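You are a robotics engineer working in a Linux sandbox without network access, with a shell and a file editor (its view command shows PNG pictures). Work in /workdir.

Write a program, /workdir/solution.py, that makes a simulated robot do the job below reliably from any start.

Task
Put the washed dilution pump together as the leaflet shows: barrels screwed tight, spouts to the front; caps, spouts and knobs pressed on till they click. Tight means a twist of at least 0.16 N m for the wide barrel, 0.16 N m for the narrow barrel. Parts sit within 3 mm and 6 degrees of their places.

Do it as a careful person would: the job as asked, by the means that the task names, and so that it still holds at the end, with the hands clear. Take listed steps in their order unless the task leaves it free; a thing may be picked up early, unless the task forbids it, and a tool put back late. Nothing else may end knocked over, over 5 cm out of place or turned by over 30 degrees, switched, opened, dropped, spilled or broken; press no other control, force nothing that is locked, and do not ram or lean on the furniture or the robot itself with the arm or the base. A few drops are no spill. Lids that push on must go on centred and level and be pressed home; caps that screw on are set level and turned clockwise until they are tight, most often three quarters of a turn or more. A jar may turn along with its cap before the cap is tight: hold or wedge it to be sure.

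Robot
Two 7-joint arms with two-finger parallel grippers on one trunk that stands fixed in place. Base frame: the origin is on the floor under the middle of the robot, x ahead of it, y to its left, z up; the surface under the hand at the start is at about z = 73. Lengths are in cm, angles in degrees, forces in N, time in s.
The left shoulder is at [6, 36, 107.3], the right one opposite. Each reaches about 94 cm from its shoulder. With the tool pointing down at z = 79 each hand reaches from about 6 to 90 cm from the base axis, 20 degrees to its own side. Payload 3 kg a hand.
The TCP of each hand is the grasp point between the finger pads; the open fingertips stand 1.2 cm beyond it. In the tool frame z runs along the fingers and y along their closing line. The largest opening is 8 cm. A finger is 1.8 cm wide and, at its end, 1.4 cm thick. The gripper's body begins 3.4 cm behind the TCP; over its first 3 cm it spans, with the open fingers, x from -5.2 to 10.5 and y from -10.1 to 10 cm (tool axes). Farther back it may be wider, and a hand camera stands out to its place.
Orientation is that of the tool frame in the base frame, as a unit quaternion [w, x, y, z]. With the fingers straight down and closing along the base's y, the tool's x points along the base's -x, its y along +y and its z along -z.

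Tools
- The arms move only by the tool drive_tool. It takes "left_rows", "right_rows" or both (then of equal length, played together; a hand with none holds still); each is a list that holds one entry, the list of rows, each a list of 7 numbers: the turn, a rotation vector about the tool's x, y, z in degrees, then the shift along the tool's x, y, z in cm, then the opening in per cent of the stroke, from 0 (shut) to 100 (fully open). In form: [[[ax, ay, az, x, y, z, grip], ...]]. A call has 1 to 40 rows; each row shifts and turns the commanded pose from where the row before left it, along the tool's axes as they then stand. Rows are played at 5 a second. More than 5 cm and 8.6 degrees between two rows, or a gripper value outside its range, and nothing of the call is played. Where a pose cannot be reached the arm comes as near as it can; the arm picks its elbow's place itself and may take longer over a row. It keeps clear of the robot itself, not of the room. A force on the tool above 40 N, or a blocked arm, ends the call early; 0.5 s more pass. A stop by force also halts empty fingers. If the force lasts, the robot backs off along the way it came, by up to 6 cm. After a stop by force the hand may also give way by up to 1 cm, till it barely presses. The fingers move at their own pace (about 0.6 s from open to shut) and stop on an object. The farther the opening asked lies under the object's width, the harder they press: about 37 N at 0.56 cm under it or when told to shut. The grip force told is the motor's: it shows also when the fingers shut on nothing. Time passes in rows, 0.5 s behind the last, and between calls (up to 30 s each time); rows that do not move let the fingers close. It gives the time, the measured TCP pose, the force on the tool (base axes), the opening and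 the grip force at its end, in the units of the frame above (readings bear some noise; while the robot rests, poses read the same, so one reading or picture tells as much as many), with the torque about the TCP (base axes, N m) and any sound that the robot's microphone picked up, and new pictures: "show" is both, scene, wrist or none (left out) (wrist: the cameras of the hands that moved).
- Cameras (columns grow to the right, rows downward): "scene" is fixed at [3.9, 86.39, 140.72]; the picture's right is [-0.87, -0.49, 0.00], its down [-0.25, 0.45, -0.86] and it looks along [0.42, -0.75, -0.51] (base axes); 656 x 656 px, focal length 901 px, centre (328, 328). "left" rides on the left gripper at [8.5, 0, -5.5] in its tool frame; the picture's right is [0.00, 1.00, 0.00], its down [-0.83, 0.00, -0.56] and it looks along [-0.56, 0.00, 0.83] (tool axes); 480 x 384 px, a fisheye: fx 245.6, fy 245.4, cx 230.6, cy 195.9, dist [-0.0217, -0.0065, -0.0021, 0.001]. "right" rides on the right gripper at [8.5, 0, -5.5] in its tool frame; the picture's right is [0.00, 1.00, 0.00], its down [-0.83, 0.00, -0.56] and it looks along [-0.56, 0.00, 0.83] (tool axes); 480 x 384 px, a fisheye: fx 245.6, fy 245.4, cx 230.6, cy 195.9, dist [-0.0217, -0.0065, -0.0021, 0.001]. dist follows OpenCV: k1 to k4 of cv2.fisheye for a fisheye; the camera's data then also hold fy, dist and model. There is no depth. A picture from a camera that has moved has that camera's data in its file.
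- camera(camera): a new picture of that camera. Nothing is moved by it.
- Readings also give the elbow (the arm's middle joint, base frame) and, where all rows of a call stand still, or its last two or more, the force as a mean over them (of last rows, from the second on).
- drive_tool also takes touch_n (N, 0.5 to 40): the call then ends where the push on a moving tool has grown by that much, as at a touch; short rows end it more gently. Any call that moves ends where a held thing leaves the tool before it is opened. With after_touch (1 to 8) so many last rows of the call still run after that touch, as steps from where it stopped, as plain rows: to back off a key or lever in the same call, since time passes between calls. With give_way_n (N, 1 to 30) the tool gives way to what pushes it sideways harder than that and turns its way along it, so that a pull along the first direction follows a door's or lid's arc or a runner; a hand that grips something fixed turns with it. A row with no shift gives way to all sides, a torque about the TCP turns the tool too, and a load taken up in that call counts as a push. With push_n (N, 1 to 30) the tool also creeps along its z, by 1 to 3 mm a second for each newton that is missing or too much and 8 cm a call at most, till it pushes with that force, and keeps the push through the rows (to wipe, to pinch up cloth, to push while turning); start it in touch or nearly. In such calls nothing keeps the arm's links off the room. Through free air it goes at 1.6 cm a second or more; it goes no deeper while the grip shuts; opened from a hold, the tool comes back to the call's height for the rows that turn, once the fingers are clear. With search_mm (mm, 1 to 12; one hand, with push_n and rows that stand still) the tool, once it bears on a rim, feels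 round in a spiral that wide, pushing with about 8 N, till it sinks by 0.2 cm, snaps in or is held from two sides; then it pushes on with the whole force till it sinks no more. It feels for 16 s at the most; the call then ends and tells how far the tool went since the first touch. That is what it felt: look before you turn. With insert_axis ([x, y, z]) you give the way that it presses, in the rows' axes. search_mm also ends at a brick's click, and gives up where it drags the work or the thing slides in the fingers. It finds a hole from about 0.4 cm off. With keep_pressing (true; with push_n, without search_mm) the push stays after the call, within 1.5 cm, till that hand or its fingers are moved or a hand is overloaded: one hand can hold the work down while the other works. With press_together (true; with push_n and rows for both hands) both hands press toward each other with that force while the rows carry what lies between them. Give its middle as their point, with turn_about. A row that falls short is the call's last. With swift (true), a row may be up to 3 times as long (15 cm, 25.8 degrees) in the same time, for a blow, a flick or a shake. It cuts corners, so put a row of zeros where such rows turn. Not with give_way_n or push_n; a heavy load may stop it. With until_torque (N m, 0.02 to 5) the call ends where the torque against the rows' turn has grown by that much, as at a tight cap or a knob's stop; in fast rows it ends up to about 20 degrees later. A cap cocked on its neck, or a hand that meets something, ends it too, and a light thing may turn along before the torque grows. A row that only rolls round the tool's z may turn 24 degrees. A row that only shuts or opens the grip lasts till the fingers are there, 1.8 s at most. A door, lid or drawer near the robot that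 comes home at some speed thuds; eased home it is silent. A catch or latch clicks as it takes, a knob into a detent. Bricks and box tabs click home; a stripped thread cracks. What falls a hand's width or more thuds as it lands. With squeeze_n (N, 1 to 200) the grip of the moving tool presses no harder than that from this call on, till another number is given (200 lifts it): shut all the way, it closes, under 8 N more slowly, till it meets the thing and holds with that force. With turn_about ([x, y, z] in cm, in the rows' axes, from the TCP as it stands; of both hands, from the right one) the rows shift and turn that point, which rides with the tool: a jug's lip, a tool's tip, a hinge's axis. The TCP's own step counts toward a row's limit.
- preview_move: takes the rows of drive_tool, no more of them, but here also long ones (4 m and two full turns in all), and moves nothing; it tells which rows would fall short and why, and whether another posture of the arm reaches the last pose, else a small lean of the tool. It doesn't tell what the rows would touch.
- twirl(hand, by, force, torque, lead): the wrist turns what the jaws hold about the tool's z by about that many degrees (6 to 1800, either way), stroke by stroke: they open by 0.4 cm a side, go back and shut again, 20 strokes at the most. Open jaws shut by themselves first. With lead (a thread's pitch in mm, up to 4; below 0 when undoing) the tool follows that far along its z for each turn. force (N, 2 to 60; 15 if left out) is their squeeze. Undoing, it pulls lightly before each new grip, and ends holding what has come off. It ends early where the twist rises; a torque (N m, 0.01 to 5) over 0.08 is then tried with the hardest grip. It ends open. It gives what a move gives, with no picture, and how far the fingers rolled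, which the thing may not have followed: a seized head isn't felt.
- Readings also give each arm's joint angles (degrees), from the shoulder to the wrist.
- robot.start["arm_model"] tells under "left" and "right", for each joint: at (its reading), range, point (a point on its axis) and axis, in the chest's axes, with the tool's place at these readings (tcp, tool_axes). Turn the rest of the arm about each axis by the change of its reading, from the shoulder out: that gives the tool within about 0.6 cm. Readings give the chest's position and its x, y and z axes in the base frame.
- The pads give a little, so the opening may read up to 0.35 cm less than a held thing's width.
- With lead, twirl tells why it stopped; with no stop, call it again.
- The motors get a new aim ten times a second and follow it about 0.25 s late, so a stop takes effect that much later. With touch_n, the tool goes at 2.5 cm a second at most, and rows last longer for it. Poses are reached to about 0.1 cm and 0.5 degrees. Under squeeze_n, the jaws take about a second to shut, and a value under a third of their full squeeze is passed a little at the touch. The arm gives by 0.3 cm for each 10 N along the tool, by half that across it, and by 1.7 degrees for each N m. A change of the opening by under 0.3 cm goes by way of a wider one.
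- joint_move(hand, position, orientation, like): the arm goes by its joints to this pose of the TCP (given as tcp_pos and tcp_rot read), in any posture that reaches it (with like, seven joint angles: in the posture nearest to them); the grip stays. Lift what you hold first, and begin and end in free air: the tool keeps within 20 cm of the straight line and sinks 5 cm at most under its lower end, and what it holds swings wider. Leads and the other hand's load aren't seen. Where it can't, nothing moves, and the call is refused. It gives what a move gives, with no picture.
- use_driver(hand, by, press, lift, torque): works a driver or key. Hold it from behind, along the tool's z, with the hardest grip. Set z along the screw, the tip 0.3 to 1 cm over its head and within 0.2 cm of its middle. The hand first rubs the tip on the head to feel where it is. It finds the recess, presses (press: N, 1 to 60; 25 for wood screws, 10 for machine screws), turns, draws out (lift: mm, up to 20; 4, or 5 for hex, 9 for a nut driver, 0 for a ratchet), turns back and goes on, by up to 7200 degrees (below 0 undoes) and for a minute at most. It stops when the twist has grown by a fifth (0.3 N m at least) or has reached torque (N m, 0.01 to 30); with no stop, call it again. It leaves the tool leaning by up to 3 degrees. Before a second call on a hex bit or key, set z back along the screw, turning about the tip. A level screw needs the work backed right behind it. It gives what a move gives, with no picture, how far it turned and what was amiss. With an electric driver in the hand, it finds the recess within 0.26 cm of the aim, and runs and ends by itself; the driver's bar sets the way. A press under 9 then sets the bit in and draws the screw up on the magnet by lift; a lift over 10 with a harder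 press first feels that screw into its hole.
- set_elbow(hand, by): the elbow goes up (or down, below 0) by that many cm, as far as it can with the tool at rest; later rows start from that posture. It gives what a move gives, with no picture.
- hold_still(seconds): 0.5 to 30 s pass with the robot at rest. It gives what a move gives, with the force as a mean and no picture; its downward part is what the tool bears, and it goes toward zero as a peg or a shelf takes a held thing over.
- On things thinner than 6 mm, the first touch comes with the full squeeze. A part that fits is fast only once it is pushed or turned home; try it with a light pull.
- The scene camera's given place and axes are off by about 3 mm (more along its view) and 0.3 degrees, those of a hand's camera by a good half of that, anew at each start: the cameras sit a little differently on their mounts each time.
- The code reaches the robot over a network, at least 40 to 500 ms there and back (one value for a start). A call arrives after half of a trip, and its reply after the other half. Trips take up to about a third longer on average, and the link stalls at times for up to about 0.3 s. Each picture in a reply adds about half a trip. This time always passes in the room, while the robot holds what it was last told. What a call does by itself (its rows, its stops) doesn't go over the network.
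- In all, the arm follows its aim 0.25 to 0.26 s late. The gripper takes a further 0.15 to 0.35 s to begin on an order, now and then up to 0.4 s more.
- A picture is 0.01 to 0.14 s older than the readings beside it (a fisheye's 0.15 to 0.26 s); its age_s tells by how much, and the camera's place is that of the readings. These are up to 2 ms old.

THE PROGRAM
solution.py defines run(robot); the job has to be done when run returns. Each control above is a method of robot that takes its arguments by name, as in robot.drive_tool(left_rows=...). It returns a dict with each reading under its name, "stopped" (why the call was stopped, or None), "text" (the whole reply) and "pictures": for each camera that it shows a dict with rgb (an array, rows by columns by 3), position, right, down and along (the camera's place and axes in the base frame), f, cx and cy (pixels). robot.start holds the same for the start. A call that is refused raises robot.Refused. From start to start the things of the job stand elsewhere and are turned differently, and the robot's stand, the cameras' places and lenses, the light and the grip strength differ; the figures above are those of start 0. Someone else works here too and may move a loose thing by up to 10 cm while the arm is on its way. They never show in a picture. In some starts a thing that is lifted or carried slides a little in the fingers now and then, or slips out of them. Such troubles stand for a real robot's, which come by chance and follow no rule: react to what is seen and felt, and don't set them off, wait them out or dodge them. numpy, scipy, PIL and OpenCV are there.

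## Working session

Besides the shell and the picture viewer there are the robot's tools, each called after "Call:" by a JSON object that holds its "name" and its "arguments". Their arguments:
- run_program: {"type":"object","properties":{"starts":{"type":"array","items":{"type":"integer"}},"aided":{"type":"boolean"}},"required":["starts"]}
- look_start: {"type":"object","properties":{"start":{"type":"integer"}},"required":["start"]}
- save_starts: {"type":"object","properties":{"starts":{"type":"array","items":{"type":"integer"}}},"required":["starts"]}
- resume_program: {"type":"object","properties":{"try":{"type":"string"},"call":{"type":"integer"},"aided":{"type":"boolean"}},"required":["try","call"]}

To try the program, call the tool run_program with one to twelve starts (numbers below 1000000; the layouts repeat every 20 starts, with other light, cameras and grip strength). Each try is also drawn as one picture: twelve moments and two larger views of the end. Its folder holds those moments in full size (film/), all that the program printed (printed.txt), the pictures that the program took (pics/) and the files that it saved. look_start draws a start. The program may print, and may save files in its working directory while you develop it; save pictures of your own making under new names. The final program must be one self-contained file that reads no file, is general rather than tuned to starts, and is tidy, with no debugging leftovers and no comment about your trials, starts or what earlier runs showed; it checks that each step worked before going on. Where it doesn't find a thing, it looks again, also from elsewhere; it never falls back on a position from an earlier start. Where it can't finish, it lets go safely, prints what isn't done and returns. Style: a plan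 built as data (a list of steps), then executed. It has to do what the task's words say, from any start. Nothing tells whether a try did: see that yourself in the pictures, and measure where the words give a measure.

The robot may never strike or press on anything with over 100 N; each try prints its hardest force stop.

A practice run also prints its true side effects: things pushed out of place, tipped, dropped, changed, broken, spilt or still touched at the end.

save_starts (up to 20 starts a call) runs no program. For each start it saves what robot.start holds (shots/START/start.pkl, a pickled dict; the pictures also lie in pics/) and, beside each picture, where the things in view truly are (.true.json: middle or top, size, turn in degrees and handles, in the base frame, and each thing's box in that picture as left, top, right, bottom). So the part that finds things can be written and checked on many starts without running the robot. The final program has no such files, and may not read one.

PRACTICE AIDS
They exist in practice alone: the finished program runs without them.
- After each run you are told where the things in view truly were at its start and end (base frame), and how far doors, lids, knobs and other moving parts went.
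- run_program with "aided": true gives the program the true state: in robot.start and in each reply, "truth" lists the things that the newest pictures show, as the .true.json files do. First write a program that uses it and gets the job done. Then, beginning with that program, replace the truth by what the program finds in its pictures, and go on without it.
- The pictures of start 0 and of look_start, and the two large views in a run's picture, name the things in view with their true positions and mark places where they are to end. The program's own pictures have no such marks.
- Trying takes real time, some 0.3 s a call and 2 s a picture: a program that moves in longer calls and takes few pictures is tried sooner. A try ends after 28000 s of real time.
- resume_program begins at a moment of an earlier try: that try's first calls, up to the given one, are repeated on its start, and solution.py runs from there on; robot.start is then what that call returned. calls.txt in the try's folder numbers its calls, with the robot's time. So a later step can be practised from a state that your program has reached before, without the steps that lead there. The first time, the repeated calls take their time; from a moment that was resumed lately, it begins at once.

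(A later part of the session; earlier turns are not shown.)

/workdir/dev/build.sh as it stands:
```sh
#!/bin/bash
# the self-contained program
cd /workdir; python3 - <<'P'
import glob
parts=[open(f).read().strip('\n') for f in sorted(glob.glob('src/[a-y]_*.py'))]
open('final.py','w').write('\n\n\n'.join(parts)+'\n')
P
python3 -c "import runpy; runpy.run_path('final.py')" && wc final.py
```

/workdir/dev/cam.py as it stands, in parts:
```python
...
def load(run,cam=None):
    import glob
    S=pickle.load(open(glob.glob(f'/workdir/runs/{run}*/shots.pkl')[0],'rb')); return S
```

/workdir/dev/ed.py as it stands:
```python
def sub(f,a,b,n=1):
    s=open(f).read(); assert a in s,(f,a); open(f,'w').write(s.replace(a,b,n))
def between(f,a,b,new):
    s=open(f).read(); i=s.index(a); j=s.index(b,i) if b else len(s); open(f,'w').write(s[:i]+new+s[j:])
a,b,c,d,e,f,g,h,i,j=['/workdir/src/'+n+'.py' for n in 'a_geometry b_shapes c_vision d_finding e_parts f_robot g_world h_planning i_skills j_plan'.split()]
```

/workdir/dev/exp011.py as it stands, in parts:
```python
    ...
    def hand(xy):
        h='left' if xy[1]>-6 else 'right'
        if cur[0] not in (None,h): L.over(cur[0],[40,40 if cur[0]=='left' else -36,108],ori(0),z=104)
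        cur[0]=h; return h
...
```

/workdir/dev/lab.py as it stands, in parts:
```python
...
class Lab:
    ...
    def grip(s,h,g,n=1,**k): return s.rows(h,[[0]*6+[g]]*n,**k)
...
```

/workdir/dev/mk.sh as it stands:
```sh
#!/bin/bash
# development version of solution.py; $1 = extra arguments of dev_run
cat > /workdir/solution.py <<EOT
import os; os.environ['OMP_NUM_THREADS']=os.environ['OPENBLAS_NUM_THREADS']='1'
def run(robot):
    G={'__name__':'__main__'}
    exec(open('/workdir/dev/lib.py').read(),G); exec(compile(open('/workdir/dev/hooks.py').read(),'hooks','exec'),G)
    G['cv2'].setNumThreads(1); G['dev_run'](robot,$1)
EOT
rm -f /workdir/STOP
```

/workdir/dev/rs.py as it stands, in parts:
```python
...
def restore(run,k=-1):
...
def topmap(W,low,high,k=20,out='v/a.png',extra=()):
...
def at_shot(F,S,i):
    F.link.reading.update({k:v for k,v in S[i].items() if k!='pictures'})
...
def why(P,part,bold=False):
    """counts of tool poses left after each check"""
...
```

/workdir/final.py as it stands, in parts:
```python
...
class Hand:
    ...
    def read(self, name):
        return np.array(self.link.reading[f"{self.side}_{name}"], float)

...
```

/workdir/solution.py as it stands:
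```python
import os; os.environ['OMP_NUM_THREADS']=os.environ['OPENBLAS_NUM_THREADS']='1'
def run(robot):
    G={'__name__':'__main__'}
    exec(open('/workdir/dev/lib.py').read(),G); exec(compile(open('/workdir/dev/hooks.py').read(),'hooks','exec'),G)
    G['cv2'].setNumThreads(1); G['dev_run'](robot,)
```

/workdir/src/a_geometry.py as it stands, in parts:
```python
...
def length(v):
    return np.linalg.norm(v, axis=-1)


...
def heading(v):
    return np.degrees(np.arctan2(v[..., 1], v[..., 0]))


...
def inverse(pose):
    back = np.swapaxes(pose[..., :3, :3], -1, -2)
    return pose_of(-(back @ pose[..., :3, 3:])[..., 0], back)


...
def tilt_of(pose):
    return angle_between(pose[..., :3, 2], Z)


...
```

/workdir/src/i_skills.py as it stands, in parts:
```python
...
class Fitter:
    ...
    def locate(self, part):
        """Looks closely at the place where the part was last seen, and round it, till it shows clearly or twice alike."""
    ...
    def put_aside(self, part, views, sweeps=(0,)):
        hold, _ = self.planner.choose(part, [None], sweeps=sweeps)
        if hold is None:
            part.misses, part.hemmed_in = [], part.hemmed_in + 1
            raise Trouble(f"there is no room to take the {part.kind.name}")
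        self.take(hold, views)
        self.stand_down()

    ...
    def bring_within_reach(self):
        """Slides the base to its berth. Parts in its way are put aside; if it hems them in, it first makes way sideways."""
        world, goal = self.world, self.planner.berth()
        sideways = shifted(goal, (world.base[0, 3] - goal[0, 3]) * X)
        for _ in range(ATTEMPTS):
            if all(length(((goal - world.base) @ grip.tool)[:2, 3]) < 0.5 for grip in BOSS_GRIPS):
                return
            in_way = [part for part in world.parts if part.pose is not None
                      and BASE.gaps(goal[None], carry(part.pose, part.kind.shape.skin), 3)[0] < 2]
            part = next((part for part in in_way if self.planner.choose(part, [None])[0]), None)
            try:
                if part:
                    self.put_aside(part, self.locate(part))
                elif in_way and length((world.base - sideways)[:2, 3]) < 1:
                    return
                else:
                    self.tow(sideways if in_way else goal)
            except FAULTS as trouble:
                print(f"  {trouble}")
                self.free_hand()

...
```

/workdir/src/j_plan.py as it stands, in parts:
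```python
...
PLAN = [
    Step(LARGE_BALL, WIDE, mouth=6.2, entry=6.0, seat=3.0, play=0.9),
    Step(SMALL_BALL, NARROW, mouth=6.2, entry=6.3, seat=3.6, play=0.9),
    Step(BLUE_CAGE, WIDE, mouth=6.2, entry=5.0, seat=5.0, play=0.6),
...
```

```bash
cd /workdir; cat > /tmp/e1.py <<'E'
exec(open('/workdir/dev/ed.py').read())
sub(i,"""                elif in_way and length((world.base - sideways)[:2, 3]) < 1:
                    return
""","""                elif in_way and length((world.base - sideways)[:2, 3]) < 1:
                    self.put_aside(in_way[0], self.locate(in_way[0]))
""")
sub(j,"seat=3.0, play=0.9)","seat=3.0, play=0.9, clearness=0.35)")
sub(j,"seat=3.6, play=0.9)","seat=3.6, play=0.9, clearness=0.35)")
E
python3 /tmp/e1.py; dev/mk.sh; dev/build.sh
```

```text
  2596  16290 136910 final.py
```

Call:
{"name": "run_program", "arguments": {"starts": [58,78], "aided": true}}

```text
start 58: the program ran to its end; ended at 1606 s after 550 calls; force stops 0; side effects: none; picture: runs/034_start58/film.png
truly, at the start (base frame, cm): large valve ball middle [67.5, -5.9, 73.9], turned -137.0 degrees; blue valve cage middle [85.1, -4.7, 75.1], turned 95.0 degrees; wide plunger middle [86.0, -35.7, 78.0], turned 23.0 degrees; small valve ball middle [58.4, -6.3, 73.6], turned -105.0 degrees; orange valve cage middle [62.5, -1.4, 74.3], turned -177.0 degrees; narrow plunger middle [67.0, 23.8, 78.5], turned 0.0 degrees; handle bar middle [62.5, 29.8, 75.2], turned 0.0 degrees; wide barrel middle [74.8, -10.8, 78.0], turned 43.0 degrees; blue barrel cap middle [74.2, -29.1, 74.4], turned 103.0 degrees; spout middle [75.0, -21.3, 77.2], turned 0.0 degrees; red knob middle [73.4, 1.6, 73.9], turned 36.0 degrees; narrow barrel middle [59.2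, 25.0, 78.0], turned 102.0 degrees; orange barrel cap middle [55.7, 1.0, 73.6], turned 180.0 degrees; spout middle [57.5, 15.2, 77.2], turned 0.0 degrees; red knob middle [73.9, 5.0, 74.2], turned 136.0 degrees; flip lid of the solution bottle middle [60.6, 43.8, 89.3], turned to -0.0 degrees (shut 0.0, open 150.0)
truly, at the end (base frame, cm): blue valve cage middle [77.5, 10.8, 79.3], turned 129.0 degrees; wide plunger middle [77.4, 10.8, 85.4], turned 104.0 degrees; orange valve cage middle [76.9, 19.7, 79.3], turned 83.0 degrees; narrow plunger middle [76.9, 19.8, 85.4], turned 98.0 degrees; handle bar middle [77.2, 15.3, 88.6], turned 93.0 degrees; wide barrel middle [77.4, 10.8, 82.3], turned -48.0 degrees; blue barrel cap middle [77.4, 10.8, 86.4], turned 15.0 degrees; spout middle [84.3, 20.2, 80.1], turned 93.0 degrees; red knob middle [76.9, 19.8, 90.0], turned 93.0 degrees; narrow barrel middle [76.9, 19.8, 82.3], turned -3.0 degrees; orange barrel cap middle [76.9, 19.8, 86.4], turned -25.0 degrees; spout middle [84.8, 11.1, 80.1], turned 92.0 degrees; red knob middle [77.4, 10.8, 90.0], turned -86.0 degrees; flip lid of the solution bottle middle [60.6, 43.8, 89.3], turned to -0.0 degrees (shut 0.0, open 150.0); pump leaflet middle [39.9, 14.0, 86.3], turned 84.0 degrees; teal cap middle [60.6, 43.9, 88.3], turned -20.0 degrees
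truly, parts that move: flip lid of the solution bottle turns from 0 (shut) to 150 (open) degrees: -0 at the start, -0 to -0 on the way, -0 at the end; green spray button slides from 0 (shut) to 5 (open) mm: -0 at the start, -0 to -0 on the way, -0 at the end; white spray button slides from 0 (shut) to 5 (open) mm: -0 at the start, -0 to -0 on the way, -0 at the end; blue spray button slides from 0 (shut) to 5 (open) mm: -0 at the start, -0 to -0 on the way, -0 at the end; dip tube of the green head turns from -32 (shut) to 32 (open) degrees: -0.1 at the start, -0.1 to -0.1 on the way, -0.1 at the end; purple spray button slides from 0 (shut) to 5 (open) mm: -0 at the start, -0 to -0 on the way, -0 at the end

start 78: the program ran to its end; ended at 1561 s after 490 calls; force stops 0; side effects: none; picture: runs/034_start78/film.png
truly, at the start (base frame, cm): large valve ball middle [67.5, -5.9, 73.9], turned -137.0 degrees; blue valve cage middle [85.1, -4.7, 75.1], turned 95.0 degrees; wide plunger middle [86.0, -35.7, 78.0], turned 23.0 degrees; small valve ball middle [58.4, -6.3, 73.6], turned -105.0 degrees; orange valve cage middle [62.5, -1.4, 74.3], turned -177.0 degrees; narrow plunger middle [67.0, 23.8, 78.5], turned 0.0 degrees; handle bar middle [62.5, 29.8, 75.2], turned 0.0 degrees; wide barrel middle [74.8, -10.8, 78.0], turned 43.0 degrees; blue barrel cap middle [74.2, -29.1, 74.4], turned 103.0 degrees; spout middle [75.0, -21.3, 77.2], turned 0.0 degrees; red knob middle [73.4, 1.6, 73.9], turned 36.0 degrees; narrow barrel middle [59.2, 25.0, 78.0], turned 102.0 degrees; orange barrel cap middle [55.7, 1.0, 73.6], turned 180.0 degrees; spout middle [57.5, 15.2, 77.2], turned 0.0 degrees; red knob middle [73.9, 5.0, 74.2],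 turned 136.0 degrees; flip lid of the solution bottle middle [60.6, 43.8, 89.3], turned to -0.0 degrees (shut 0.0, open 150.0)
truly, at the end (base frame, cm): blue valve cage middle [77.3, 10.9, 79.3], turned 120.0 degrees; wide plunger middle [77.4, 10.9, 85.4], turned 118.0 degrees; orange valve cage middle [77.0, 19.9, 79.3], turned 31.0 degrees; narrow plunger middle [76.9, 19.8, 85.4], turned -108.0 degrees; handle bar middle [62.5, 29.8, 75.2], turned 0.0 degrees; wide barrel middle [77.3, 10.9, 82.3], turned 37.0 degrees; blue barrel cap middle [77.3, 10.9, 86.4], turned 14.0 degrees; spout middle [48.0, -15.0, 73.5], turned 36.0 degrees; red knob middle [66.3, -10.1, 74.0], turned -180.0 degrees; narrow barrel middle [77.0, 19.9, 82.3], turned -95.0 degrees; orange barrel cap middle [77.0, 19.9, 86.4], turned 25.0 degrees; spout middle [84.7, 11.2, 80.1], turned 92.0 degrees; red knob middle [62.2, -4.2, 74.0], turned -6.0 degrees; flip lid of the solution bottle middle [60.6, 43.8, 89.3], turned to -0.0 degrees (shut 0.0, open 150.0); pump leaflet middle [40.7, 14.3, 86.3], turned 86.0 degrees; teal cap middle [60.6, 43.9, 88.3], turned -20.0 degrees
truly, parts that move: flip lid of the solution bottle turns from 0 (shut) to 150 (open) degrees: -0 at the start, -0 to -0 on the way, -0 at the end; green spray button slides from 0 (shut) to 5 (open) mm: -0 at the start, -0 to -0 on the way, -0 at the end; white spray button slides from 0 (shut) to 5 (open) mm: -0 at the start, -0 to -0 on the way, -0 at the end; blue spray button slides from 0 (shut) to 5 (open) mm: -0 at the start, -0 to -0 on the way, -0 at the end; dip tube of the green head turns from -32 (shut) to 32 (open) degrees: -0.1 at the start, -0.1 to -0.1 on the way, -0.1 at the end
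```

```bash
cd /workdir; grep -v -e pairing -e "in hand 0.0" runs/034_start78/log.txt | cut -c1-190 | awk 'NR<45 || /spout|orange cap: in/ || f{print} /orange cap: in place/{f=1}' | head -170
```

```text
[7 t22]   calibrate [82.   11.93 72.99] -179.93 [ 0.15  0.1   0.11 -0.2   0.01  0.06] [ 0.1  -0.02 -0.17  0.04  0.09  0.19]
[7 t22]   survey 18s base [82.   11.93 72.99] -179.9 7548 large ball 67,-6; small ball 58,-6; blue cage 85,-5; orange cage 62,-1; wide barrel 75,-11; narrow barrel 59,25; wide plunger 86,-35
[22 t82]   calibrate [82.02 11.95 73.02] -179.97 [ 0.06  0.07  0.11 -0.26  0.11  0.02] [ 0.01 -0.04 -0.22  0.03  0.17  0.18]
[26 t118]   recognise knob 13 1.2s [(13, 'left'), (14, 'left')] ('at [73.27  1.53 74.03] err [-0.13 -0.07  0.13] tilt 178/180', 0.57)
[26 t118]   there is no room to take the knob
[45 t166]   calibrate [81.79 15.16 73.01] 178.61 [ 0.07  0.12  0.12 -0.08  0.04 -0.01]
[45 t166]   towed; off [-0.23 -0.06 -0.01]
[49 t176]   recognise knob 13 1.0s [(21, 'left'), (22, 'left')] ('at [73.29  1.54 73.99] err [-0.11 -0.06  0.09] tilt 179/180', 0.63)
[49 t176]   take right cost 9.6 tilt 14 yaw -106 pitch 165 w 2.1 [73.29  1.54 74.49]
[62 t207]   left it
[67 t215]   recognise knob 13 0.9s [(25, 'right'), (26, 'right')] ('at [73.54  5.07 74.03] err [-0.16 -0.03  0.13] tilt 177/180', 0.57)
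[67 t215]   take right cost 7.4 tilt 12 yaw -21 pitch 165 w 2.1 [73.51  5.07 74.48]
[80 t245]   left it
[100 t288]   calibrate [79.65 15.63 73.  ] -172.62 [ 0.09  0.12  0.13 -0.06  0.04  0.01]
[100 t288]   towed; off [ 0.57  0.41 -0.01]
[119 t323]   calibrate [78.81 15.38 73.  ] -177.27 [ 0.08  0.11  0.15 -0.11  0.03  0.  ]
[119 t323]   towed; off [-0.27  0.16 -0.01]
[123 t329]   recognise large ball 13 0.6s [(41, 'left'), (42, 'left')] ('at [67.38 -5.96 73.91] err [-0.12 -0.06  0.01] tilt 0/0', 0.97)
[123 t329]   take left cost 0.8 tilt 0 yaw -41 pitch 0 w 1.8 [67.38 -5.96 74.36]
[133 t348]   sink True [-0.01 -0.   -0.05] tilt 0 
[137 t354]   seated True [(46, 'left')] 0.68 at [77.33 10.8  76.9 ] err [-0.07  0.    0.  ] tilt 0/39
[137 t354] large ball: in place
[141 t362]   recognise small ball 13 0.3s [(47, 'left'), (48, 'left')] ('at [58.26 -6.28 73.6 ] err [-0.14  0.02  0.  ] tilt 0/0', 0.51)
[141 t362]   take left cost 4.1 tilt 15 yaw -6 pitch 15 w 1.2 [58.26 -6.28 74.47]
[151 t380]   sink True [0.01 0.01 0.05] tilt 15 
[155 t388]   seated True [(52, 'left')] 0.68 at [76.9  19.79 77.2 ] err [-0.1  -0.11  0.  ] tilt 0/47
[155 t388] small ball: in place
[159 t396]   recognise blue cage 13 1.4s [(53, 'left'), (54, 'left')] ('at [85.   -4.72 75.17] err [-0.1  -0.02  0.07] tilt 0/0', 0.68)
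[159 t396]   take right cost 7.0 tilt 30 yaw 164 pitch 30 w 1.2 [85.01 -4.73 76.87]
[171 t433]   sink True [-0.02  0.07 -0.28] tilt 30 
[173 t437]   seated True [(57, 'right')] 0.86 at [77.33 10.8  79.35] err [-0.07 -0.1  -0.05] tilt 0/0
[173 t437] blue cage: in place
[177 t444]   recognise orange cage 13 1.0s [(58, 'right'), (59, 'right')] ('at [62.48 -1.47 74.36] err [-0.02 -0.07  0.06] tilt 1/0', 0.69)
[177 t444]   take left cost 2.1 tilt 1 yaw 12 pitch 0 w 1.2 [62.43 -1.45 76.06]
[188 t470]   sink True [0.07 0.04 0.25] tilt 0 
[190 t475]   seated True [(62, 'left')] 0.81 at [76.91 19.8  79.35] err [-0.09 -0.1  -0.05] tilt 0/0
[190 t475] orange cage: in place
[194 t481]   recognise wide barrel 13 0.5s [(63, 'left'), (64, 'left')] ('at [ 75.53 -13.8   78.09] err [-0.07 -0.    0.09] tilt 1/0', 0.55)
[194 t481]   take left cost 5.9 tilt 30 yaw -23 pitch 30 w 4.84 [ 75.52 -13.84  81.34]
[205 t518]   sink True [0.06 0.03 0.02] tilt 30 
[217 t626]   seated True [(68, 'left')] 0.65 at [77.33 10.8  82.25] err [ 0.03 -0.1  -0.05] tilt 0/0
[217 t626] wide barrel: in place
[222 t635]   recognise narrow barrel 13 0.7s [(69, 'left'), (70, 'left')] ('at [59.08 25.   78.11] err [-0.12  0.    0.11] tilt 0/0', 0.59)
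[222 t635]   take left cost 0.0 tilt 0 yaw 38 pitch 0 w 2.9 [59.09 25.01 81.36]
[331 t990] orange cap: in place
[335 t998]   recognise spout 13 1.9s [(97, 'left'), (98, 'left')] ('at [57.4  15.21 77.17] err [-0.1   0.01 -0.03] tilt 5/4', 0.6)
[335 t998]   choose 4s direct
[335 t998]   take left cost 14.2 tilt 29 yaw 114 pitch 30 w 0.5 [57.54 14.92 80.54]
[347 t1038]   sink True [ 0.06  0.13 -0.02] tilt 30 click
[349 t1042]   seated True [(101, 'left')] 0.64 at [84.6  11.15 80.13] err [-0.1  -0.05  0.03] tilt 0/0
[349 t1042] spout: in place
[354 t1058]   recognise spout 13 8.7s [(102, 'right'), (103, 'right')] ('at [ 74.93 -21.28  77.15] err [-0.07  0.02 -0.05] tilt 4/5', 0.43)
[356 t1071]   recognise spout 13 1.8s [(102, 'right'), (103, 'right'), (104, 'right')] ('at [ 74.92 -21.29  77.14] err [-0.08  0.01 -0.06] tilt 4/5', 0.47)
[356 t1071]   choose 9s stand
[356 t1071]   take right cost 5.6 tilt 49 yaw -103 pitch 45 w 0.5 [ 74.88 -19.91  79.87]
[369 t1108]   left it
[376 t1120]   recognise spout 13 8.5s [(107, 'right'), (108, 'right')] ('at [ 47.82 -15.14  73.63] err [-0.18 -0.14  0.13] tilt 90/90', 0.43)
[379 t1137]   recognise spout 13 5.8s [(107, 'right'), (108, 'right'), (109, 'right')] ('at [ 47.81 -15.05  73.62] err [-0.19 -0.05  0.12] tilt 92/90', 0.45)
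[379 t1137]   choose 8s none
[379 t1137]   choose 5s stand
[383 t1164]   recognise knob 13 0.8s [(110, 'right'), (111, 'right')] ('at [55.14 -9.29 74.12] err [-0.06 -0.09  0.12] tilt 85/83', 0.56)
[385 t1167]   recognise knob 13 1.2s [(110, 'right'), (111, 'right'), (112, 'right')] ('at [55.16 -9.27 74.08] err [-0.04 -0.07  0.08] tilt 82/83', 0.58)
[385 t1167]   take right cost 10.4 tilt 8 yaw 181 pitch 90 w 2.1 [54.5  -9.64 74.38]
[395 t1193]   left it
[399 t1201]   recognise spout 13 1.1s [(115, 'right'), (116, 'right')] ('at [ 47.81 -15.07  73.58] err [-0.19 -0.07  0.08] tilt 94/90', 0.44)
[399 t1201]   choose 7s none
[403 t1219]   recognise knob 13 0.9s [(117, 'right'), (118, 'right')] ('at [62.13 -9.78 73.97] err [-0.07  0.02  0.07] tilt 180/180', 0.65)
[403 t1219]   take right cost 8.0 tilt 15 yaw 168 pitch 165 w 2.1 [62.11 -9.78 74.47]
[416 t1251]   left it
[420 t1259]   recognise spout 13 9.0s [(121, 'right'), (122, 'right')] ('at [ 47.84 -15.07  73.52] err [-0.16 -0.07  0.02] tilt 92/90', 0.41)
[422 t1271]   recognise spout 13 10.8s [(121, 'right'), (122, 'right'), (123, 'right')] ('at [ 47.8  -15.08  73.51] err [-0.2  -0.08  0.01] tilt 90/90', 0.39)
[422 t1271]   choose 8s none
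[426 t1300]   recognise knob 13 0.8s [(124, 'right'), (125, 'right')] ('at [57.26 -8.89 74.12] err [-0.04 -0.09  0.12] tilt 83/83', 0.57)
[428 t1307]   recognise knob 13 1.2s [(124, 'right'), (125, 'right'), (126, 'right')] ('at [57.24 -8.87 74.09] err [-0.06 -0.07  0.09] tilt 82/83', 0.59)
[428 t1307]   take right cost 7.3 tilt 8 yaw 121 pitch 90 w 2.1 [56.59 -8.49 74.39]
[439 t1334]   left it
[443 t1342]   recognise spout 13 1.0s [(129, 'right'), (130, 'right')] ('at [ 47.81 -15.07  73.5 ] err [-0.19 -0.07 -0.  ] tilt 92/90', 0.47)
[443 t1342]   choose 5s none
[443 t1342]   there is no room to take the spout
[447 t1355]   recognise spout 13 8.5s [(131, 'right'), (132, 'right')] ('at [ 47.86 -15.08  73.49] err [-0.14 -0.08 -0.01] tilt 90/90', 0.42)
[449 t1366]   recognise spout 13 12.0s [(131, 'right'), (132, 'right'), (133, 'right')] ('at [ 47.81 -15.06  73.5 ] err [-0.19 -0.06 -0.  ] tilt 89/90', 0.38)
[449 t1366]   choose 7s none
[449 t1366]   there is no room to take the spout
[453 t1394]   recognise spout 13 1.1s [(134, 'right'), (135, 'right')] ('at [ 47.83 -15.07  73.52] err [-0.17 -0.07  0.02] tilt 93/90', 0.46)
[453 t1394]   choose 4s none
[453 t1394]   there is no room to take the spout
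[457 t1406]   recognise spout 13 4.0s [(136, 'right'), (137, 'right')] ('at [ 47.86 -15.08  73.51] err [-0.14 -0.08  0.01] tilt 91/90', 0.46)
[457 t1406]   choose 6s none
[457 t1406]   there is no room to take the spout
[461 t1423]   recognise spout 13 1.2s [(138, 'right'), (139, 'right')] ('at [ 47.84 -15.06  73.52] err [-0.16 -0.06  0.02] tilt 93/90', 0.46)
[461 t1423]   choose 4s none
[461 t1423]   there is no room to take the spout
[465 t1436]   recognise spout 13 9.4s [(140, 'right'), (141, 'right')] ('at [ 47.91 -15.15  73.6 ] err [-0.09 -0.15  0.1 ] tilt 88/90', 0.45)
[465 t1436]   choose 11s none
[465 t1436]   there is no room to take the spout
[469 t1464]   recognise spout 13 1.1s [(142, 'right'), (143, 'right')] ('at [ 47.9  -15.15  73.49] err [-0.1  -0.15 -0.01] tilt 88/90', 0.45)
[469 t1464]   choose 8s none
[469 t1464]   there is no room to take the spout
[473 t1480]   recognise spout 13 1.2s [(144, 'right'), (145, 'right')] ('at [ 47.85 -15.11  73.55] err [-0.15 -0.11  0.05] tilt 91/90', 0.47)
[473 t1480]   choose 8s none
[473 t1480]   there is no room to take the spout
[477 t1496]   recognise spout 13 1.2s [(146, 'right'), (147, 'right')] ('at [ 47.83 -15.08  73.54] err [-0.17 -0.08  0.04] tilt 93/90', 0.45)
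[477 t1496]   choose 4s none
[477 t1496]   there is no room to take the spout
[481 t1509]   recognise spout 13 8.3s [(148, 'right'), (149, 'right')] ('at [ 47.87 -15.09  73.49] err [-0.13 -0.09 -0.01] tilt 89/90', 0.42)
[483 t1520]   recognise spout 13 11.5s [(148, 'right'), (149, 'right'), (150, 'right')] ('at [ 47.85 -15.08  73.55] err [-0.15 -0.08  0.05] tilt 91/90', 0.37)
[483 t1520]   choose 8s none
[483 t1520]   there is no room to take the spout
[487 t1548]   recognise spout 13 1.1s [(151, 'right'), (152, 'right')] ('at [ 47.84 -15.08  73.57] err [-0.16 -0.08  0.07] tilt 93/90', 0.44)
[487 t1548]   choose 7s none
[487 t1548]   there is no room to take the spout
[489 t1561] not done: spout, handle bar, knob, knob
[490 t1561] cpu 376 MB 459
```

```bash
cd /workdir; grep -v -e pairing -e "in hand 0.0" runs/034_start58/log.txt | cut -c1-170 | awk 'f{print} /orange cap: in place/{f=1}' | head -90; sed -n 238,330p src/h_planning.py
```

```text
[323 t988]   recognise spout 13 1.6s [(96, 'left'), (97, 'left')] ('at [57.45 15.07 77.09] err [ 0.05  0.07 -0.01] tilt 6/7', 0.46)
[323 t988]   choose 4s direct
[323 t988]   take left cost 14.7 tilt 31 yaw 115 pitch 30 w 0.5 [57.69 14.72 80.44]
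[336 t1033]   sink True [-0.02  0.   -0.11] tilt 30 click
[338 t1038]   seated True [(100, 'left')] 0.51 at [84.74 11.16 80.12] err [-0.06  0.06  0.02] tilt 0/0
[338 t1038] spout: in place
[343 t1055]   recognise spout 13 8.5s [(101, 'right'), (102, 'right')] ('at [ 74.99 -21.31  77.19] err [-0.01 -0.01 -0.01] tilt 5/5', 0.41)
[345 t1068]   recognise spout 13 1.9s [(101, 'right'), (102, 'right'), (103, 'right')] ('at [ 74.98 -21.3   77.16] err [-0.02  0.   -0.04] tilt 5/5', 0.44)
[345 t1068]   choose 11s stand
[345 t1068]   take right cost 0.4 tilt 5 yaw 77 pitch 0 w 0.5 [ 74.91 -19.93  79.9 ]
[356 t1105]   left it
[360 t1111]   recognise spout 13 4.2s [(106, 'right'), (107, 'right')] ('at [60.46 -4.98 73.61] err [-0.14  0.02  0.11] tilt 91/90', 0.46)
[360 t1111]   choose 3s relay
[360 t1111]   take right cost 11.4 tilt 1 yaw -78 pitch 90 w 1.46 [58.67 -5.81 74.34]
[377 t1158]   PASSED to left pitch 0 opening 0.47
[387 t1185]   sink True [ 0.03  0.04 -0.06] tilt 0 click
[389 t1190]   seated True [(112, 'left')] 0.71 at [84.22 20.15 80.12] err [-0.08 -0.05  0.02] tilt 0/0
[389 t1190] spout: in place
[396 t1207]   recognise handle bar 13 1.0s [(113, 'left'), (114, 'left')] ('at [62.36 29.74 75.16] err [-0.04 -0.06 -0.04] tilt 0/0', 0.66)
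[396 t1207]   take left cost 6.0 tilt 0 yaw -174 pitch 0 w 2.4 [66.36 29.74 75.94]
[410 t1248]   sink True [-0.07 -0.03 -0.03] tilt 0 
[412 t1253]   seated True [(117, 'left')] 0.66 at [77.21 15.24 88.6 ] err [ 0.11 -0.06 -0.  ] tilt 0/2
[412 t1253] handle bar: in place
[417 t1262]   recognise knob 13 0.8s [(118, 'left'), (119, 'left')] ('at [ 62.22 -10.06  73.94] err [-0.08 -0.06  0.04] tilt 178/180', 0.64)
[417 t1262]   choose 2s stand
[417 t1262]   take right cost 9.7 tilt 13 yaw 73 pitch 165 w 2.1 [ 62.22 -10.07  74.5 ]
[428 t1295]   left it
[432 t1302]   recognise knob 13 0.9s [(122, 'right'), (123, 'right')] ('at [56.18 -5.8  74.05] err [-0.02 -0.    0.15] tilt 177/180', 0.65)
[432 t1302]   choose 3s stand
[432 t1302]   take right cost 9.1 tilt 15 yaw 189 pitch 165 w 2.1 [56.17 -5.78 74.62]
[443 t1333]   left it
[447 t1341]   recognise knob 13 0.8s [(126, 'right'), (127, 'right')] ('at [ 55.23 -10.91  74.09] err [ 0.03 -0.01  0.09] tilt 84/83', 0.6)
[449 t1348]   recognise knob 13 1.1s [(126, 'right'), (127, 'right'), (128, 'right')] ('at [ 55.22 -10.94  74.12] err [ 0.02 -0.04  0.12] tilt 85/83', 0.58)
[449 t1348]   choose 1s stand
[449 t1348]   take right cost 11.4 tilt 5 yaw 181 pitch 90 w 2.1 [ 54.55 -11.3   74.34]
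[459 t1377]   left it
[463 t1384]   recognise knob 13 0.9s [(131, 'right'), (132, 'right')] ('at [60.21 -6.29 74.13] err [ 0.01 -0.09  0.13] tilt 84/83', 0.56)
[466 t1396]   recognise knob 13 1.4s [(131, 'right'), (132, 'right'), (133, 'left')] ('at [60.18 -6.27 74.08] err [-0.02 -0.07  0.08] tilt 87/83', 0.56)
[466 t1396]   take right cost 11.8 tilt 42 yaw 54 pitch 45 w 2.1 [60.26 -5.51 74.58]
[476 t1423]   base 0.18->0.18 True [0. 0. 0.] [(135, 'right')]
[478 t1428]   sink True [ 0.03 -0.04  0.02] tilt 45 click
[480 t1433]   base 0.23->0.23 True [0. 0. 0.] [(136, 'right')]
[480 t1433]   seated True [(136, 'right')] 0.61 at [77.48 10.75 89.94] err [ 0.08 -0.05 -0.06] tilt 0/0
[480 t1433] knob: in place
[485 t1442]   recognise knob 13 0.9s [(137, 'right'), (138, 'right')] ('at [68.26 -1.7  74.05] err [-0.04 -0.    0.15] tilt 180/180', 0.65)
[485 t1442]   choose 2s stand
[485 t1442]   take right cost 6.5 tilt 15 yaw -103 pitch 165 w 2.1 [68.25 -1.71 74.49]
[495 t1466]   left it
[499 t1473]   recognise knob 13 0.8s [(141, 'right'), (142, 'right')] ('at [62.29 -5.75 74.02] err [-0.01 -0.05  0.12] tilt 179/180', 0.66)
[499 t1473]   choose 2s stand
[499 t1473]   take right cost 7.7 tilt 14 yaw 144 pitch 165 w 2.1 [62.28 -5.75 74.45]
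[511 t1506]   left it
[516 t1514]   recognise knob 13 0.8s [(145, 'right'), (146, 'right')] ('at [57.36 -7.83 74.15] err [ 0.06 -0.03  0.15] tilt 88/90', 0.57)
[516 t1514]   choose 1s stand
[516 t1514]   take right cost 9.4 tilt 2 yaw 114 pitch 90 w 2.1 [56.75 -7.38 74.32]
[526 t1538]   left it
[530 t1545]   recognise knob 13 0.8s [(149, 'right'), (150, 'right')] ('at [62.31 -4.27 74.16] err [ 0.01 -0.07  0.16] tilt 84/83', 0.54)
[533 t1558]   recognise knob 13 1.1s [(149, 'right'), (150, 'right'), (151, 'left')] ('at [62.3  -4.25 74.15] err [ 0.   -0.05  0.15] tilt 86/83', 0.56)
[533 t1558]   take left cost 9.4 tilt 41 yaw 119 pitch 45 w 2.1 [62.38 -3.5  74.59]
[542 t1583]   base 0.21->0.21 True [0. 0. 0.] [(153, 'left')]
[545 t1595]   sink True [ 0.03  0.29 -0.06] tilt 45 click
[547 t1599]   base 0.31->0.31 True [0. 0. 0.] [(154, 'left')]
[547 t1599]   seated True [(154, 'left')] 0.72 at [76.97 19.73 89.94] err [ 0.07 -0.07 -0.06] tilt 0/1
[547 t1599] knob: in place
[549 t1606] the pump is put together
[550 t1606] cpu 194 MB 460
    def relay(self, hold, takers, enough=np.inf):
        """The cost of passing the part to the other hand, the tool's pose for giving it, and the hold of the hand that takes it."""
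        giving, best, tries = whole_hand(round(hold.grip.opening, 1)).skin, (enough, None, None), 0
        giving, backs = giving[length(giving) < 16], np.array([0, 1.5, 4])[:, None]
        for taker in takers:
            if taker.cost > best[0] - 2 or tries > 2:
                break
            inside = taker.inside @ pose_of(rot=turn(Z, taker.grip.spins or taker.part.kind.spins))
            between = hold.inside @ inverse(inside)
            ways = np.concatenate([backed(between, backs), shifted(between, backs[1:, None] * Z)])
            room = whole_hand(round(taker.gape, 1)).gaps(ways.reshape(-1, 4, 4), giving, 1.5).reshape(ways.shape[:2]).min(0)
            for k in np.argsort(-room)[:2] if room.max() > 0.3 else ():
                cost, tool = self.meeting(hold.hand, between[k]) if room[k] > 0.3 else (np.inf, None)
                cost, tries = cost + taker.cost + 3 * (1.5 - room[k]), tries + 1
                if cost < best[0]:
                    best = cost, tool, replace(taker, tool=tool @ between[k], inside=inside[k])
        return best

    def relaying(self, holds, step, enough):
        """The hold that is best for both taking the part and passing it on."""
        best, takers = (enough, None), functools.cache(lambda hand: self.takers(self.other(hand), holds[0].part, step))
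        for hold in holds[:12]:
            if hold.cost < best[0] - 4:
                cost, _, taker = self.relay(hold, takers(hold.hand), best[0] - hold.cost)
                best = (hold.cost + cost, hold) if taker else best
        return best

    def choose(self, part, aims, sweeps=(0,)):
        """A hold on the part and the aim that it serves best. An aim is a step, or None for standing it somewhere better."""
        for bold in range(4):
            holds, best = self.holds(part, bold, sweeps=sweeps), (np.inf, None, None)
            for aim in aims:
                toll = aim.toll if aim else 14
                if best[0] > toll + 4:
                    if aim and aim.relayed:
                        cost, hold = self.relaying(holds, aim, best[0] - toll)
                    else:
                        cost, hold = self.pairing(holds, self.seats(aim) if aim else self.stands(part.kind, part.pose), best[0] - toll)
                    best = (cost + toll, hold, aim) if hold else best
            if best[1]:
                break
        return best[1:]

    def blocker(self, part):
        """A loose part that is in the hand's or the arm's way to this one, and can itself be taken."""
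        def distance(other):
            return length(other.middle - part.middle) - 2.2 * other.kind.shape.height

        near = sorted((other for other in self.world.parts if other.pose is not None and other is not part and not other.fitted
                       and other.kind is not SPOUT_KIND and distance(other) < 12), key=distance)
        if not near or not self.holds(part, 1, near):
            return None
        for count in (1, 2, len(near)):
            for without in itertools.combinations(near[:5] if count < 3 else near, count):
                if self.holds(part, 1, without):
                    movable = next((other for other in without if self.choose(other, [None])[0]), None)
                    if movable:
                        return movable
        return None

    def viewpoint(self, hands, target, distance, earlier=(), without=(), side=None):
        """A hand and a tool pose from which its camera has the target in clear view, from a given side or a new one."""
        yaw, pitch, away = grid(np.arange(0, 360, 30), (-15, 0, 17, 34), distance * np.array([1, 1.25, 1.6, 2])).T
        rots = turn(Z, yaw) @ DOWN @ turn(Y, pitch)
        tools = pose_of(target - (rots @ (LENS + np.outer(away, GAZE))[..., None])[..., 0], rots)
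        eyes, everything = carry(tools, LENS), self.world.obstacles()
        sight = target + np.linspace(0.12, 0.8, 16)[:, None, None] * (eyes - target)
        hidden = cKDTree(self.world.obstacles(without)).query(sight, distance_upper_bound=2)[0].min(0)
        extra = 8 * (away / distance - 1) + 8 * ramp(hidden, 1.6, 0.6)
        extra += np.abs(pitch - 5) / 8 if side is None else (angle_between(eyes - target, side) - angle_between(eyes - target, side).min()) / 2
        for view in earlier:
            extra += 12 * ramp(angle_between(eyes - target, view.eye - target), 45, 10)
        extra[np.minimum(*self.hand_room(tools, STROKE, everything)) < TRAVEL_ROOM] = np.inf
        found = []
        for hand in hands:
            strain, joints = hand.arm.posture(tools)
            room = self.arm_room(hand, joints, everything)
            costs = extra + strain + self.stray(hand, tools) + 5 * ramp(room, 5, 2) + 100 * (room < 2)
            costs += np.abs(joints - hand.joints).max(1) / 60 + 3 * self.is_parked(hand)
            found.append((costs.min(), hand, tools[costs.argmin()]))
        cost, hand, tool = min(found, key=lambda item: item[0])
        if cost > 60:
            raise Trouble("there is no place to look from")
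        return hand, tool

    def travel_room(self, tools, opening, points, hold):
        room = np.minimum(*self.hand_room(tools, opening, points))
        if hold:
            shape, poses = hold.part.kind.shape, tools @ hold.inside
            over_floor = shape.lowest(poses) - self.world.floor(tools[:, :3, 3], 5)
            room = np.minimum(room, np.minimum(shape.gaps(poses, points, TRAVEL_ROOM + 0.1), over_floor))
        return room
```

```bash
cd /workdir; cat dev/rs.py; grep -n -i -B1 -A22 "def spout_grips\|^SPOUT_KIND\|def pinches" src/e_parts.py | head -120
```

```text
# restore a run's state offline
import sys; sys.path.insert(0,'/workdir/dev')
from sv import *
class Fake:
    Refused=Exception
    def __init__(s,st): s.start=st
def restore(run,k=-1):
    S=load(run); states,records=pickle.load(open(rundir(run)+'/states.pkl','rb')); st=states[k]
    F=Fitter(Fake(S[0]),PLAN); W=F.world
    W.leaflet=st.get('leaflet'); W.base,W.table,W.clutter,W.heights=st['base'],st['table'],st['clutter'],st['heights']; W.mats=[(MAT,m) for m in st['mats']]
    for p,(a,b,c,d) in zip(W.parts,st['parts']): p.pose,p.last_seen,p.fitted,p.dropped=a,b,c,d
    cams=F.link.cameras
    for h,m in st['mounts'].items():
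        cams[h]=Camera(S[0]['pictures'][h]); cams[h].correct(m)
    def V(idx): return [views_of([S[i]],cams,(h,))[0] for i,h in idx]
    return F,W,F.planner,S,V,states,records
def topmap(W,low,high,k=20,out='v/a.png',extra=()):
    im=np.zeros((int((high[0]-low[0])*k),int((high[1]-low[1])*k),3),np.uint8)
    def px(p): return (int((high[1]-p[1])*k),int((high[0]-p[0])*k))
    for p in W.clutter[np.argsort(W.clutter[:,2])]:
        c=int(np.clip((p[2]-W.table)*20+50,0,255)); cv2.circle(im,px(p),int(k*.45),(0,c//2,c),-1)
        if k>=20: cv2.putText(im,f'{p[2]-W.table:.0f}',(px(p)[0]-6,px(p)[1]+4),0,.35,(255,255,255))
    for s,P in W.solids()+W.mats+list(extra):
        for p in carry(P,s.skin): cv2.circle(im,px(p),1,(0,255,0),-1)
    cv2.imwrite(out,im)
SURVEYS={**{s:'014' for s in (1,3,4,6,7,10,11,12)},**{s:'015' for s in (13,15,16,17,18,19)},5:'011',0:'016',2:'016',8:'010',9:'016'}
def survey_views(s):
    S=load(f'{SURVEYS[s]}_start{s}'); cams={}
    return S,views_of(S,cams)[2:14]
def true_things(s,k): return [t for t in start_truth(s) if t['name']==NAMES.get(k.name,k.name)]
def save_world(W,f): pickle.dump((W.base,W.table,[m[1] for m in W.mats],W.clutter,W.heights,[p.pose for p in W.parts],W.leaflet),open(f,'wb'))
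def load_world(s):
    S=load(f'{SURVEYS[s]}_start{s}'); F=Fitter(Fake(S[0]),PLAN); W=F.world
    W.base,W.table,m,W.clutter,W.heights,poses,W.leaflet=pickle.load(open(f'v/w{s}.pkl','rb')); W.mats=[(MAT,a) for a in m]
    for p,q in zip(W.parts,poses):
        if q is not None: W.put(p,q)
    return F,W,F.planner
def at_shot(F,S,i):
    F.link.reading.update({k:v for k,v in S[i].items() if k!='pictures'})
def true_world(s,upto=0):
    F,W,P=load_world(s)
    for p in W.parts:
        T=true_things(s,p.kind); T=min(T,key=lambda t:length(t['centre']-p.middle))
        if length(T['centre']-p.middle)>1.5 or abs(T['tilt']-tilt_of(p.pose))>12 and not p.kind.is_ball or p.kind.is_ball:
            R=turn(Z,T['yaw'])@turn(Y,T['tilt'])
            if p.kind is BAR_KIND: R=turn(Z,T['yaw'])
            W.put(p,pose_of(np.array(T['centre'])-R@p.kind.shape.middle,R))
    for step,p in list(zip(PLAN,W.parts))[:upto]: p.pose,p.fitted=W.base@step.home,True
    return F,W,P
def why(P,part,bold=False):
    """counts of tool poses left after each check"""
    rate,cheap=P.rate,P.cheapest; log=[]
    def r(hands,tools,o,pts):
        c=rate(hands,tools,o,pts); f,b=P.hand_room(tools,o,pts) if len(tools) else (np.zeros(0),)*2
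        log.append([len(tools),int((f>.12).sum()),int(((f>.12)&(b>.375)).sum())]+[int(np.isfinite(v).sum()) for v in c.values()]); return c
    P.rate=r; H=P.holds(part,bold); P.rate=rate
    print('poses, fingers ok, body ok, left, right:',np.sum(log,0),'holds',[(h.hand.side,round(h.cost,1)) for h in H[:5]])
    return H

import json
def pic_views(run):
    """views from a try's pics folder"""
    out=[]; cams={}
    M=pose_of(LENS,np.array([[0,1,0],-unit([.83,0,.56]),GAZE]).T)
    for f in sorted(glob.glob(rundir(run)+'/pics/*.png'),key=lambda f:(int(os.path.basename(f).split('_')[0]),f)):
        n,side=os.path.basename(f)[:-4].split('_')
        if side=='scene' or int(n)==0: continue
        p=json.load(open(f[:-3]+'json')); p['rgb']=cv2.imread(f)[...,::-1]
        v=View(cams.setdefault(side,Camera(p)),p,None,8.0); v.tool=v.told@inverse(M); v.n=int(n); v.name=side; out.append(v)
    return out
def pic_world(run,full=False):
    vs=pic_views(run); s=int(rundir(run).split('start')[-1])%20
    F=Fitter(Fake(pickle.load(open(f'/workdir/shots/{s}/start.pkl','rb'))),PLAN); W=F.world
    if full: W.survey(vs[:12])
    else: W.find_base(vs[:12]); W.calibrate(vs[:12])
    W.calibrate(vs[:18])
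    return F,W,F.planner,vs
31-
32:def pinches(shape, pose):
33-    """Grips with a level closing line on a part that lies so, good enough to fetch it into the open:
34-    through its middle from any side, or across any stretch of a long one."""
35-    skins = [carry(pose @ piece.at, piece.skin(0.25)) for piece in shape.pieces]
36-    whole = np.concatenate(skins)
37-    middle = whole[length(whole - whole.mean(0)).argmin()] if shape.reach > 3.5 else whole.mean(0)
38-    trials, found = [(whole, middle, yaw) for yaw in ROUND], []
39-    for skin in skins if shape.reach > 3.5 else ():
40-        axis = np.linalg.svd(skin - skin.mean(0), full_matrices=False)[2][0]
41-        along = (skin - skin.mean(0)) @ axis
42-        trials += [(skin, skin.mean(0) + at * axis, heading(axis) + side)
43-                   for at in np.linspace(along.min() + 0.6, along.max() - 0.6, int(np.ptp(along) / 1.1)) for side in (0, 180)]
44-    for points, centre, yaw in trials:
45-        upright = pose_of((*centre[:2], max(centre[2], points[:, 2].min() + 1.3)), turn(Z, yaw) @ DOWN)
46-        local = carry(inverse(upright), points)
47-        local = local[(np.abs(local[:, 0]) < 0.9) & (np.abs(local[:, 2] - 0.2) < 0.95)]
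48-        if len(local):
49-            a, b = (local[np.abs(local[:, 1] - side) < 0.06].mean(0) for side in (local[:, 1].min(), local[:, 1].max()))
50-            if angle_between(b - a, Y) < 25:
51-                contact, cost = inverse(pose) @ upright @ pose_of((a + b) / 2), 6 + length(centre - middle)
52-                found += [Grip(contact @ pose_of(rot=turn(Y, pitch)), np.ptp(local[:, 1]), contact[None, :3, 3], cost + abs(pitch) / 15, (0,))
53-                          for pitch in (0, 15, -15, 30, 45)]
54-    return found
--
179-
180:def spout_grips():
181-    """At the bend; else by the nut from the side, or on the level stretch with the hand rolled about it."""
182-    level = np.linspace((1.3, 0, 6.3), (2.5, 0, 6.3), 3)
183-    rolled = [Grip(pose_of((1.9, 0, 6.3), turn(X, roll) @ turn(Z, side) @ DOWN @ turn(Y, pitch)) @ pose_of(-0.4 * Z),
184-                   0.5, level, 6 + abs(roll) / 15)
185-              for side in (0, 180) for roll in range(-45, 46, 15) for pitch in (0, 5, 20, -20, 40, -40)]
186-    return (grips(0.5, 4.2, 6.0, 5.9, FROM_ABOVE + (8, -8, 22, -22), sides=(0, 180), x=0.3) + rolled
187-            + grips(1.46, 1.15, 3.0, 2.7, (45, -45, 60, -60, 75, -75, 90, -90), cost=3, sides=(90, 270, 120, 240, 60, 300)))
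188-
189-
190-def bar_grips():
191-    """Across it, best at its middle; failing that, with the hand rolled about it, or by the faces of one end."""
192-    square = [grip for x in range(-5, 6) for grip in grips(2.4, 0, 0.8, 1.0, FROM_ABOVE[:4], cost=0.8 * abs(x), x=x)]
193-    rolled = [replace(grip, tool=turned(grip.tool, turn(X, roll), 0.4 * Z), width=2.5, cost=grip.cost + 10)
194-              for grip in square[::4] for roll in (14, -14)]
195-    flat = [Grip(pose_of((x, 0, 0.4), turn(X, roll) @ DOWN @ turn(Y, pitch)) @ pose_of(-0.5 * Z), 0.8, np.array([(x, 0, 0.4)]), 8)
196-            for x in (-6.2, 6.2) for roll in (90, -90) for pitch in FROM_ABOVE[:5]]
197-    return square + rolled + flat
198-
199-
200-LARGE_BALL, SMALL_BALL = ball_kind("large ball", 0.9), ball_kind("small ball", 0.6)
201-BLUE_CAGE = cage_kind("blue", 0.88, 1.55, tipped(18, 58, 128, 180))
202-ORANGE_CAGE = cage_kind("orange", 0.58, 1.05, tipped(68, 108, 180))
--
206-BLUE_CAP, ORANGE_CAP = cap_kind("blue", 2.7), cap_kind("orange", 1.8)
207:SPOUT_KIND = Kind("spout", SPOUT, ("dark", 0.75, 2.0), spout_grips(), (90 * X, -90 * X), spins=(0,))
208-BAR_KIND = Kind("handle bar", BAR, ("dark", 0.4, 0.8), bar_grips(), spins=(0, 180))
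209-KNOB_KIND = Kind("knob", KNOB, ("red", 1.0, 1.3), grips(2.1, 1.0, 1.7, 1.7, FROM_ABOVE + FROM_BELOW), tipped(83, 140, 180))
210-
211-WIDE, NARROW = (1.7, 4.5), (1.7, -4.5)      # the base's bosses, by which it can be slid
212-BOSS_GRIPS = [Grip(pose_of((*place, 6.45), DOWN), width, None, 0) for place, width in ((WIDE, 4.4), (NARROW, 2.6))]
213-
214-
215-@dataclass(eq=False)
216-class Part:
217-    kind: Kind
218-    pose: np.ndarray = None         # None while it is held or lost
219-    last_seen: np.ndarray = None
220-    fitted: bool = False
221-    fastened: bool = False          # it has clicked or come tight
222-    dropped: bool = False
223-    searches: int = 0
224-    hemmed_in: int = 0              # how often there was no room to take it
225-    misses: list = field(default_factory=list)      # tool poses from which it was not got
226-
227-    @property
228-    def middle(self):
229-        return carry(self.pose, self.kind.shape.middle)
```

View /workdir/runs/034_start58/film.png

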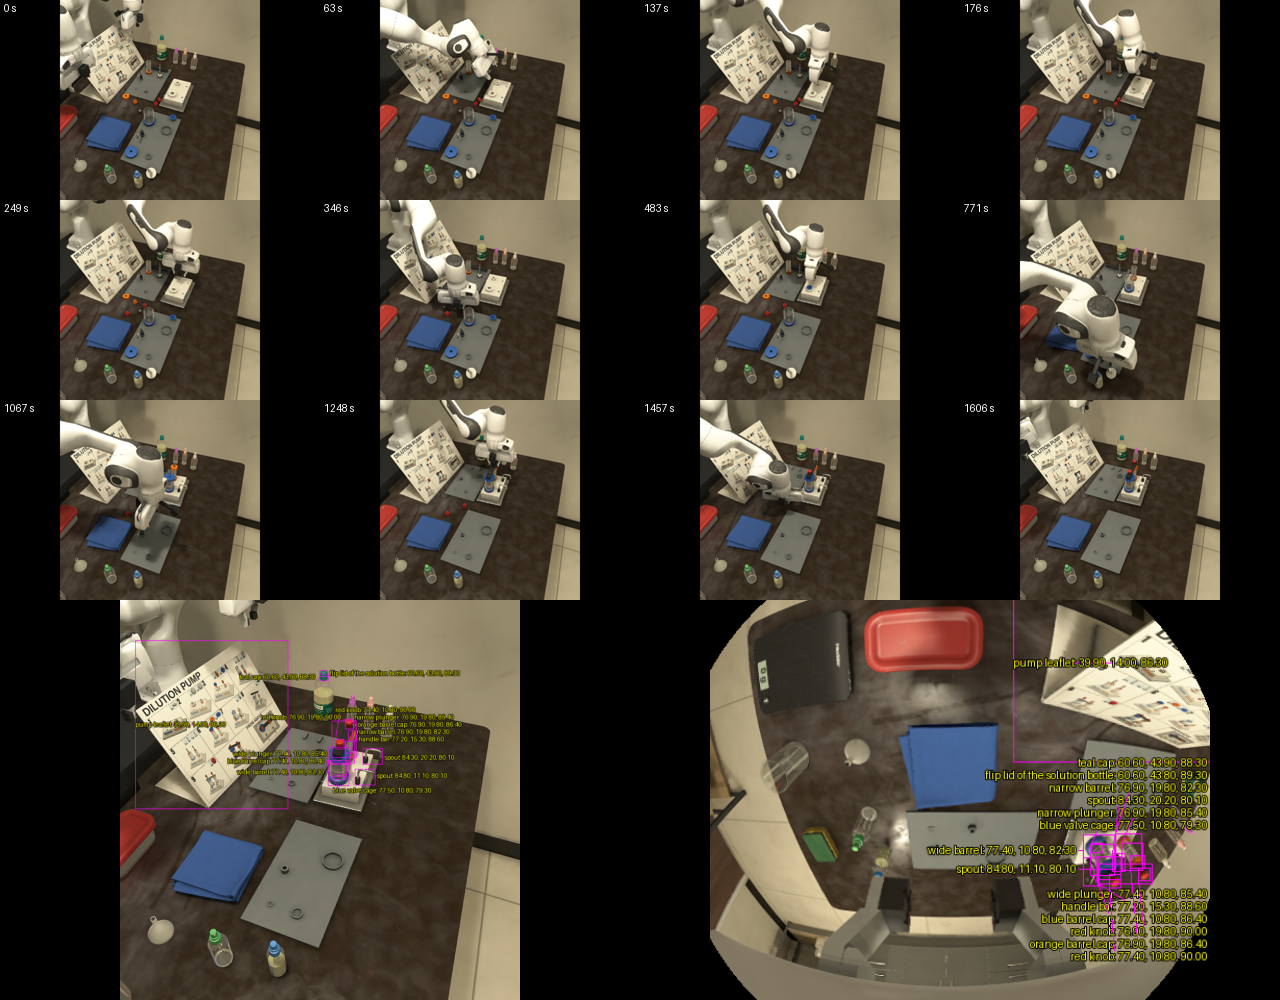

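```bash
cd /workdir; cat > t.py <<'E'
from rs import *
for run in ('034_start58','034_start78'):
    S=load(run); last=None
    for k,r in enumerate(S):
        for t in r.get('truth') or []:
            if 'leaflet' in t['name']:
                key=(tuple(t['centre']),t['yaw'])
                if key!=last: print(run,k,r['clock'],key)
                last=key; 
    del S
F,W,P,S,V,states,records=restore('034_start78',-1)
print('leaflet',W.leaflet[:3,3],heading(W.leaflet[:3,0]))
at_shot(F,S,len(S)-2)
part=[p for p in W.parts if p.kind is SPOUT_KIND and not p.fitted][0]
print(np.round(part.pose,2))
for b in (0,1):
    t=time.time(); H=why(P,part,b); print(time.time()-t,len(H))
    for h in H[:12]: print(h.hand.side,round(h.cost,1),round(h.grip.width,2),np.round(inverse(h.inside)[:3,3],1),round(180-tilt_of(h.inside)))
topmap(W,(25,-35),(85,25),k=14)
E
dev/py t.py; uptime; free -m
```

```text
 16:19:33 up  3:53,  0 users,  load average: 0.04, 0.23, 0.24
               total        used        free      shared  buff/cache   available
Mem:            3984         324        3708          13         151        3660
Swap:              0           0           0Traceback (most recent call last):
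  File "/workdir/t.py", line 1, in <module>
    from rs import *
ModuleNotFoundError: No module named 'rs'
```

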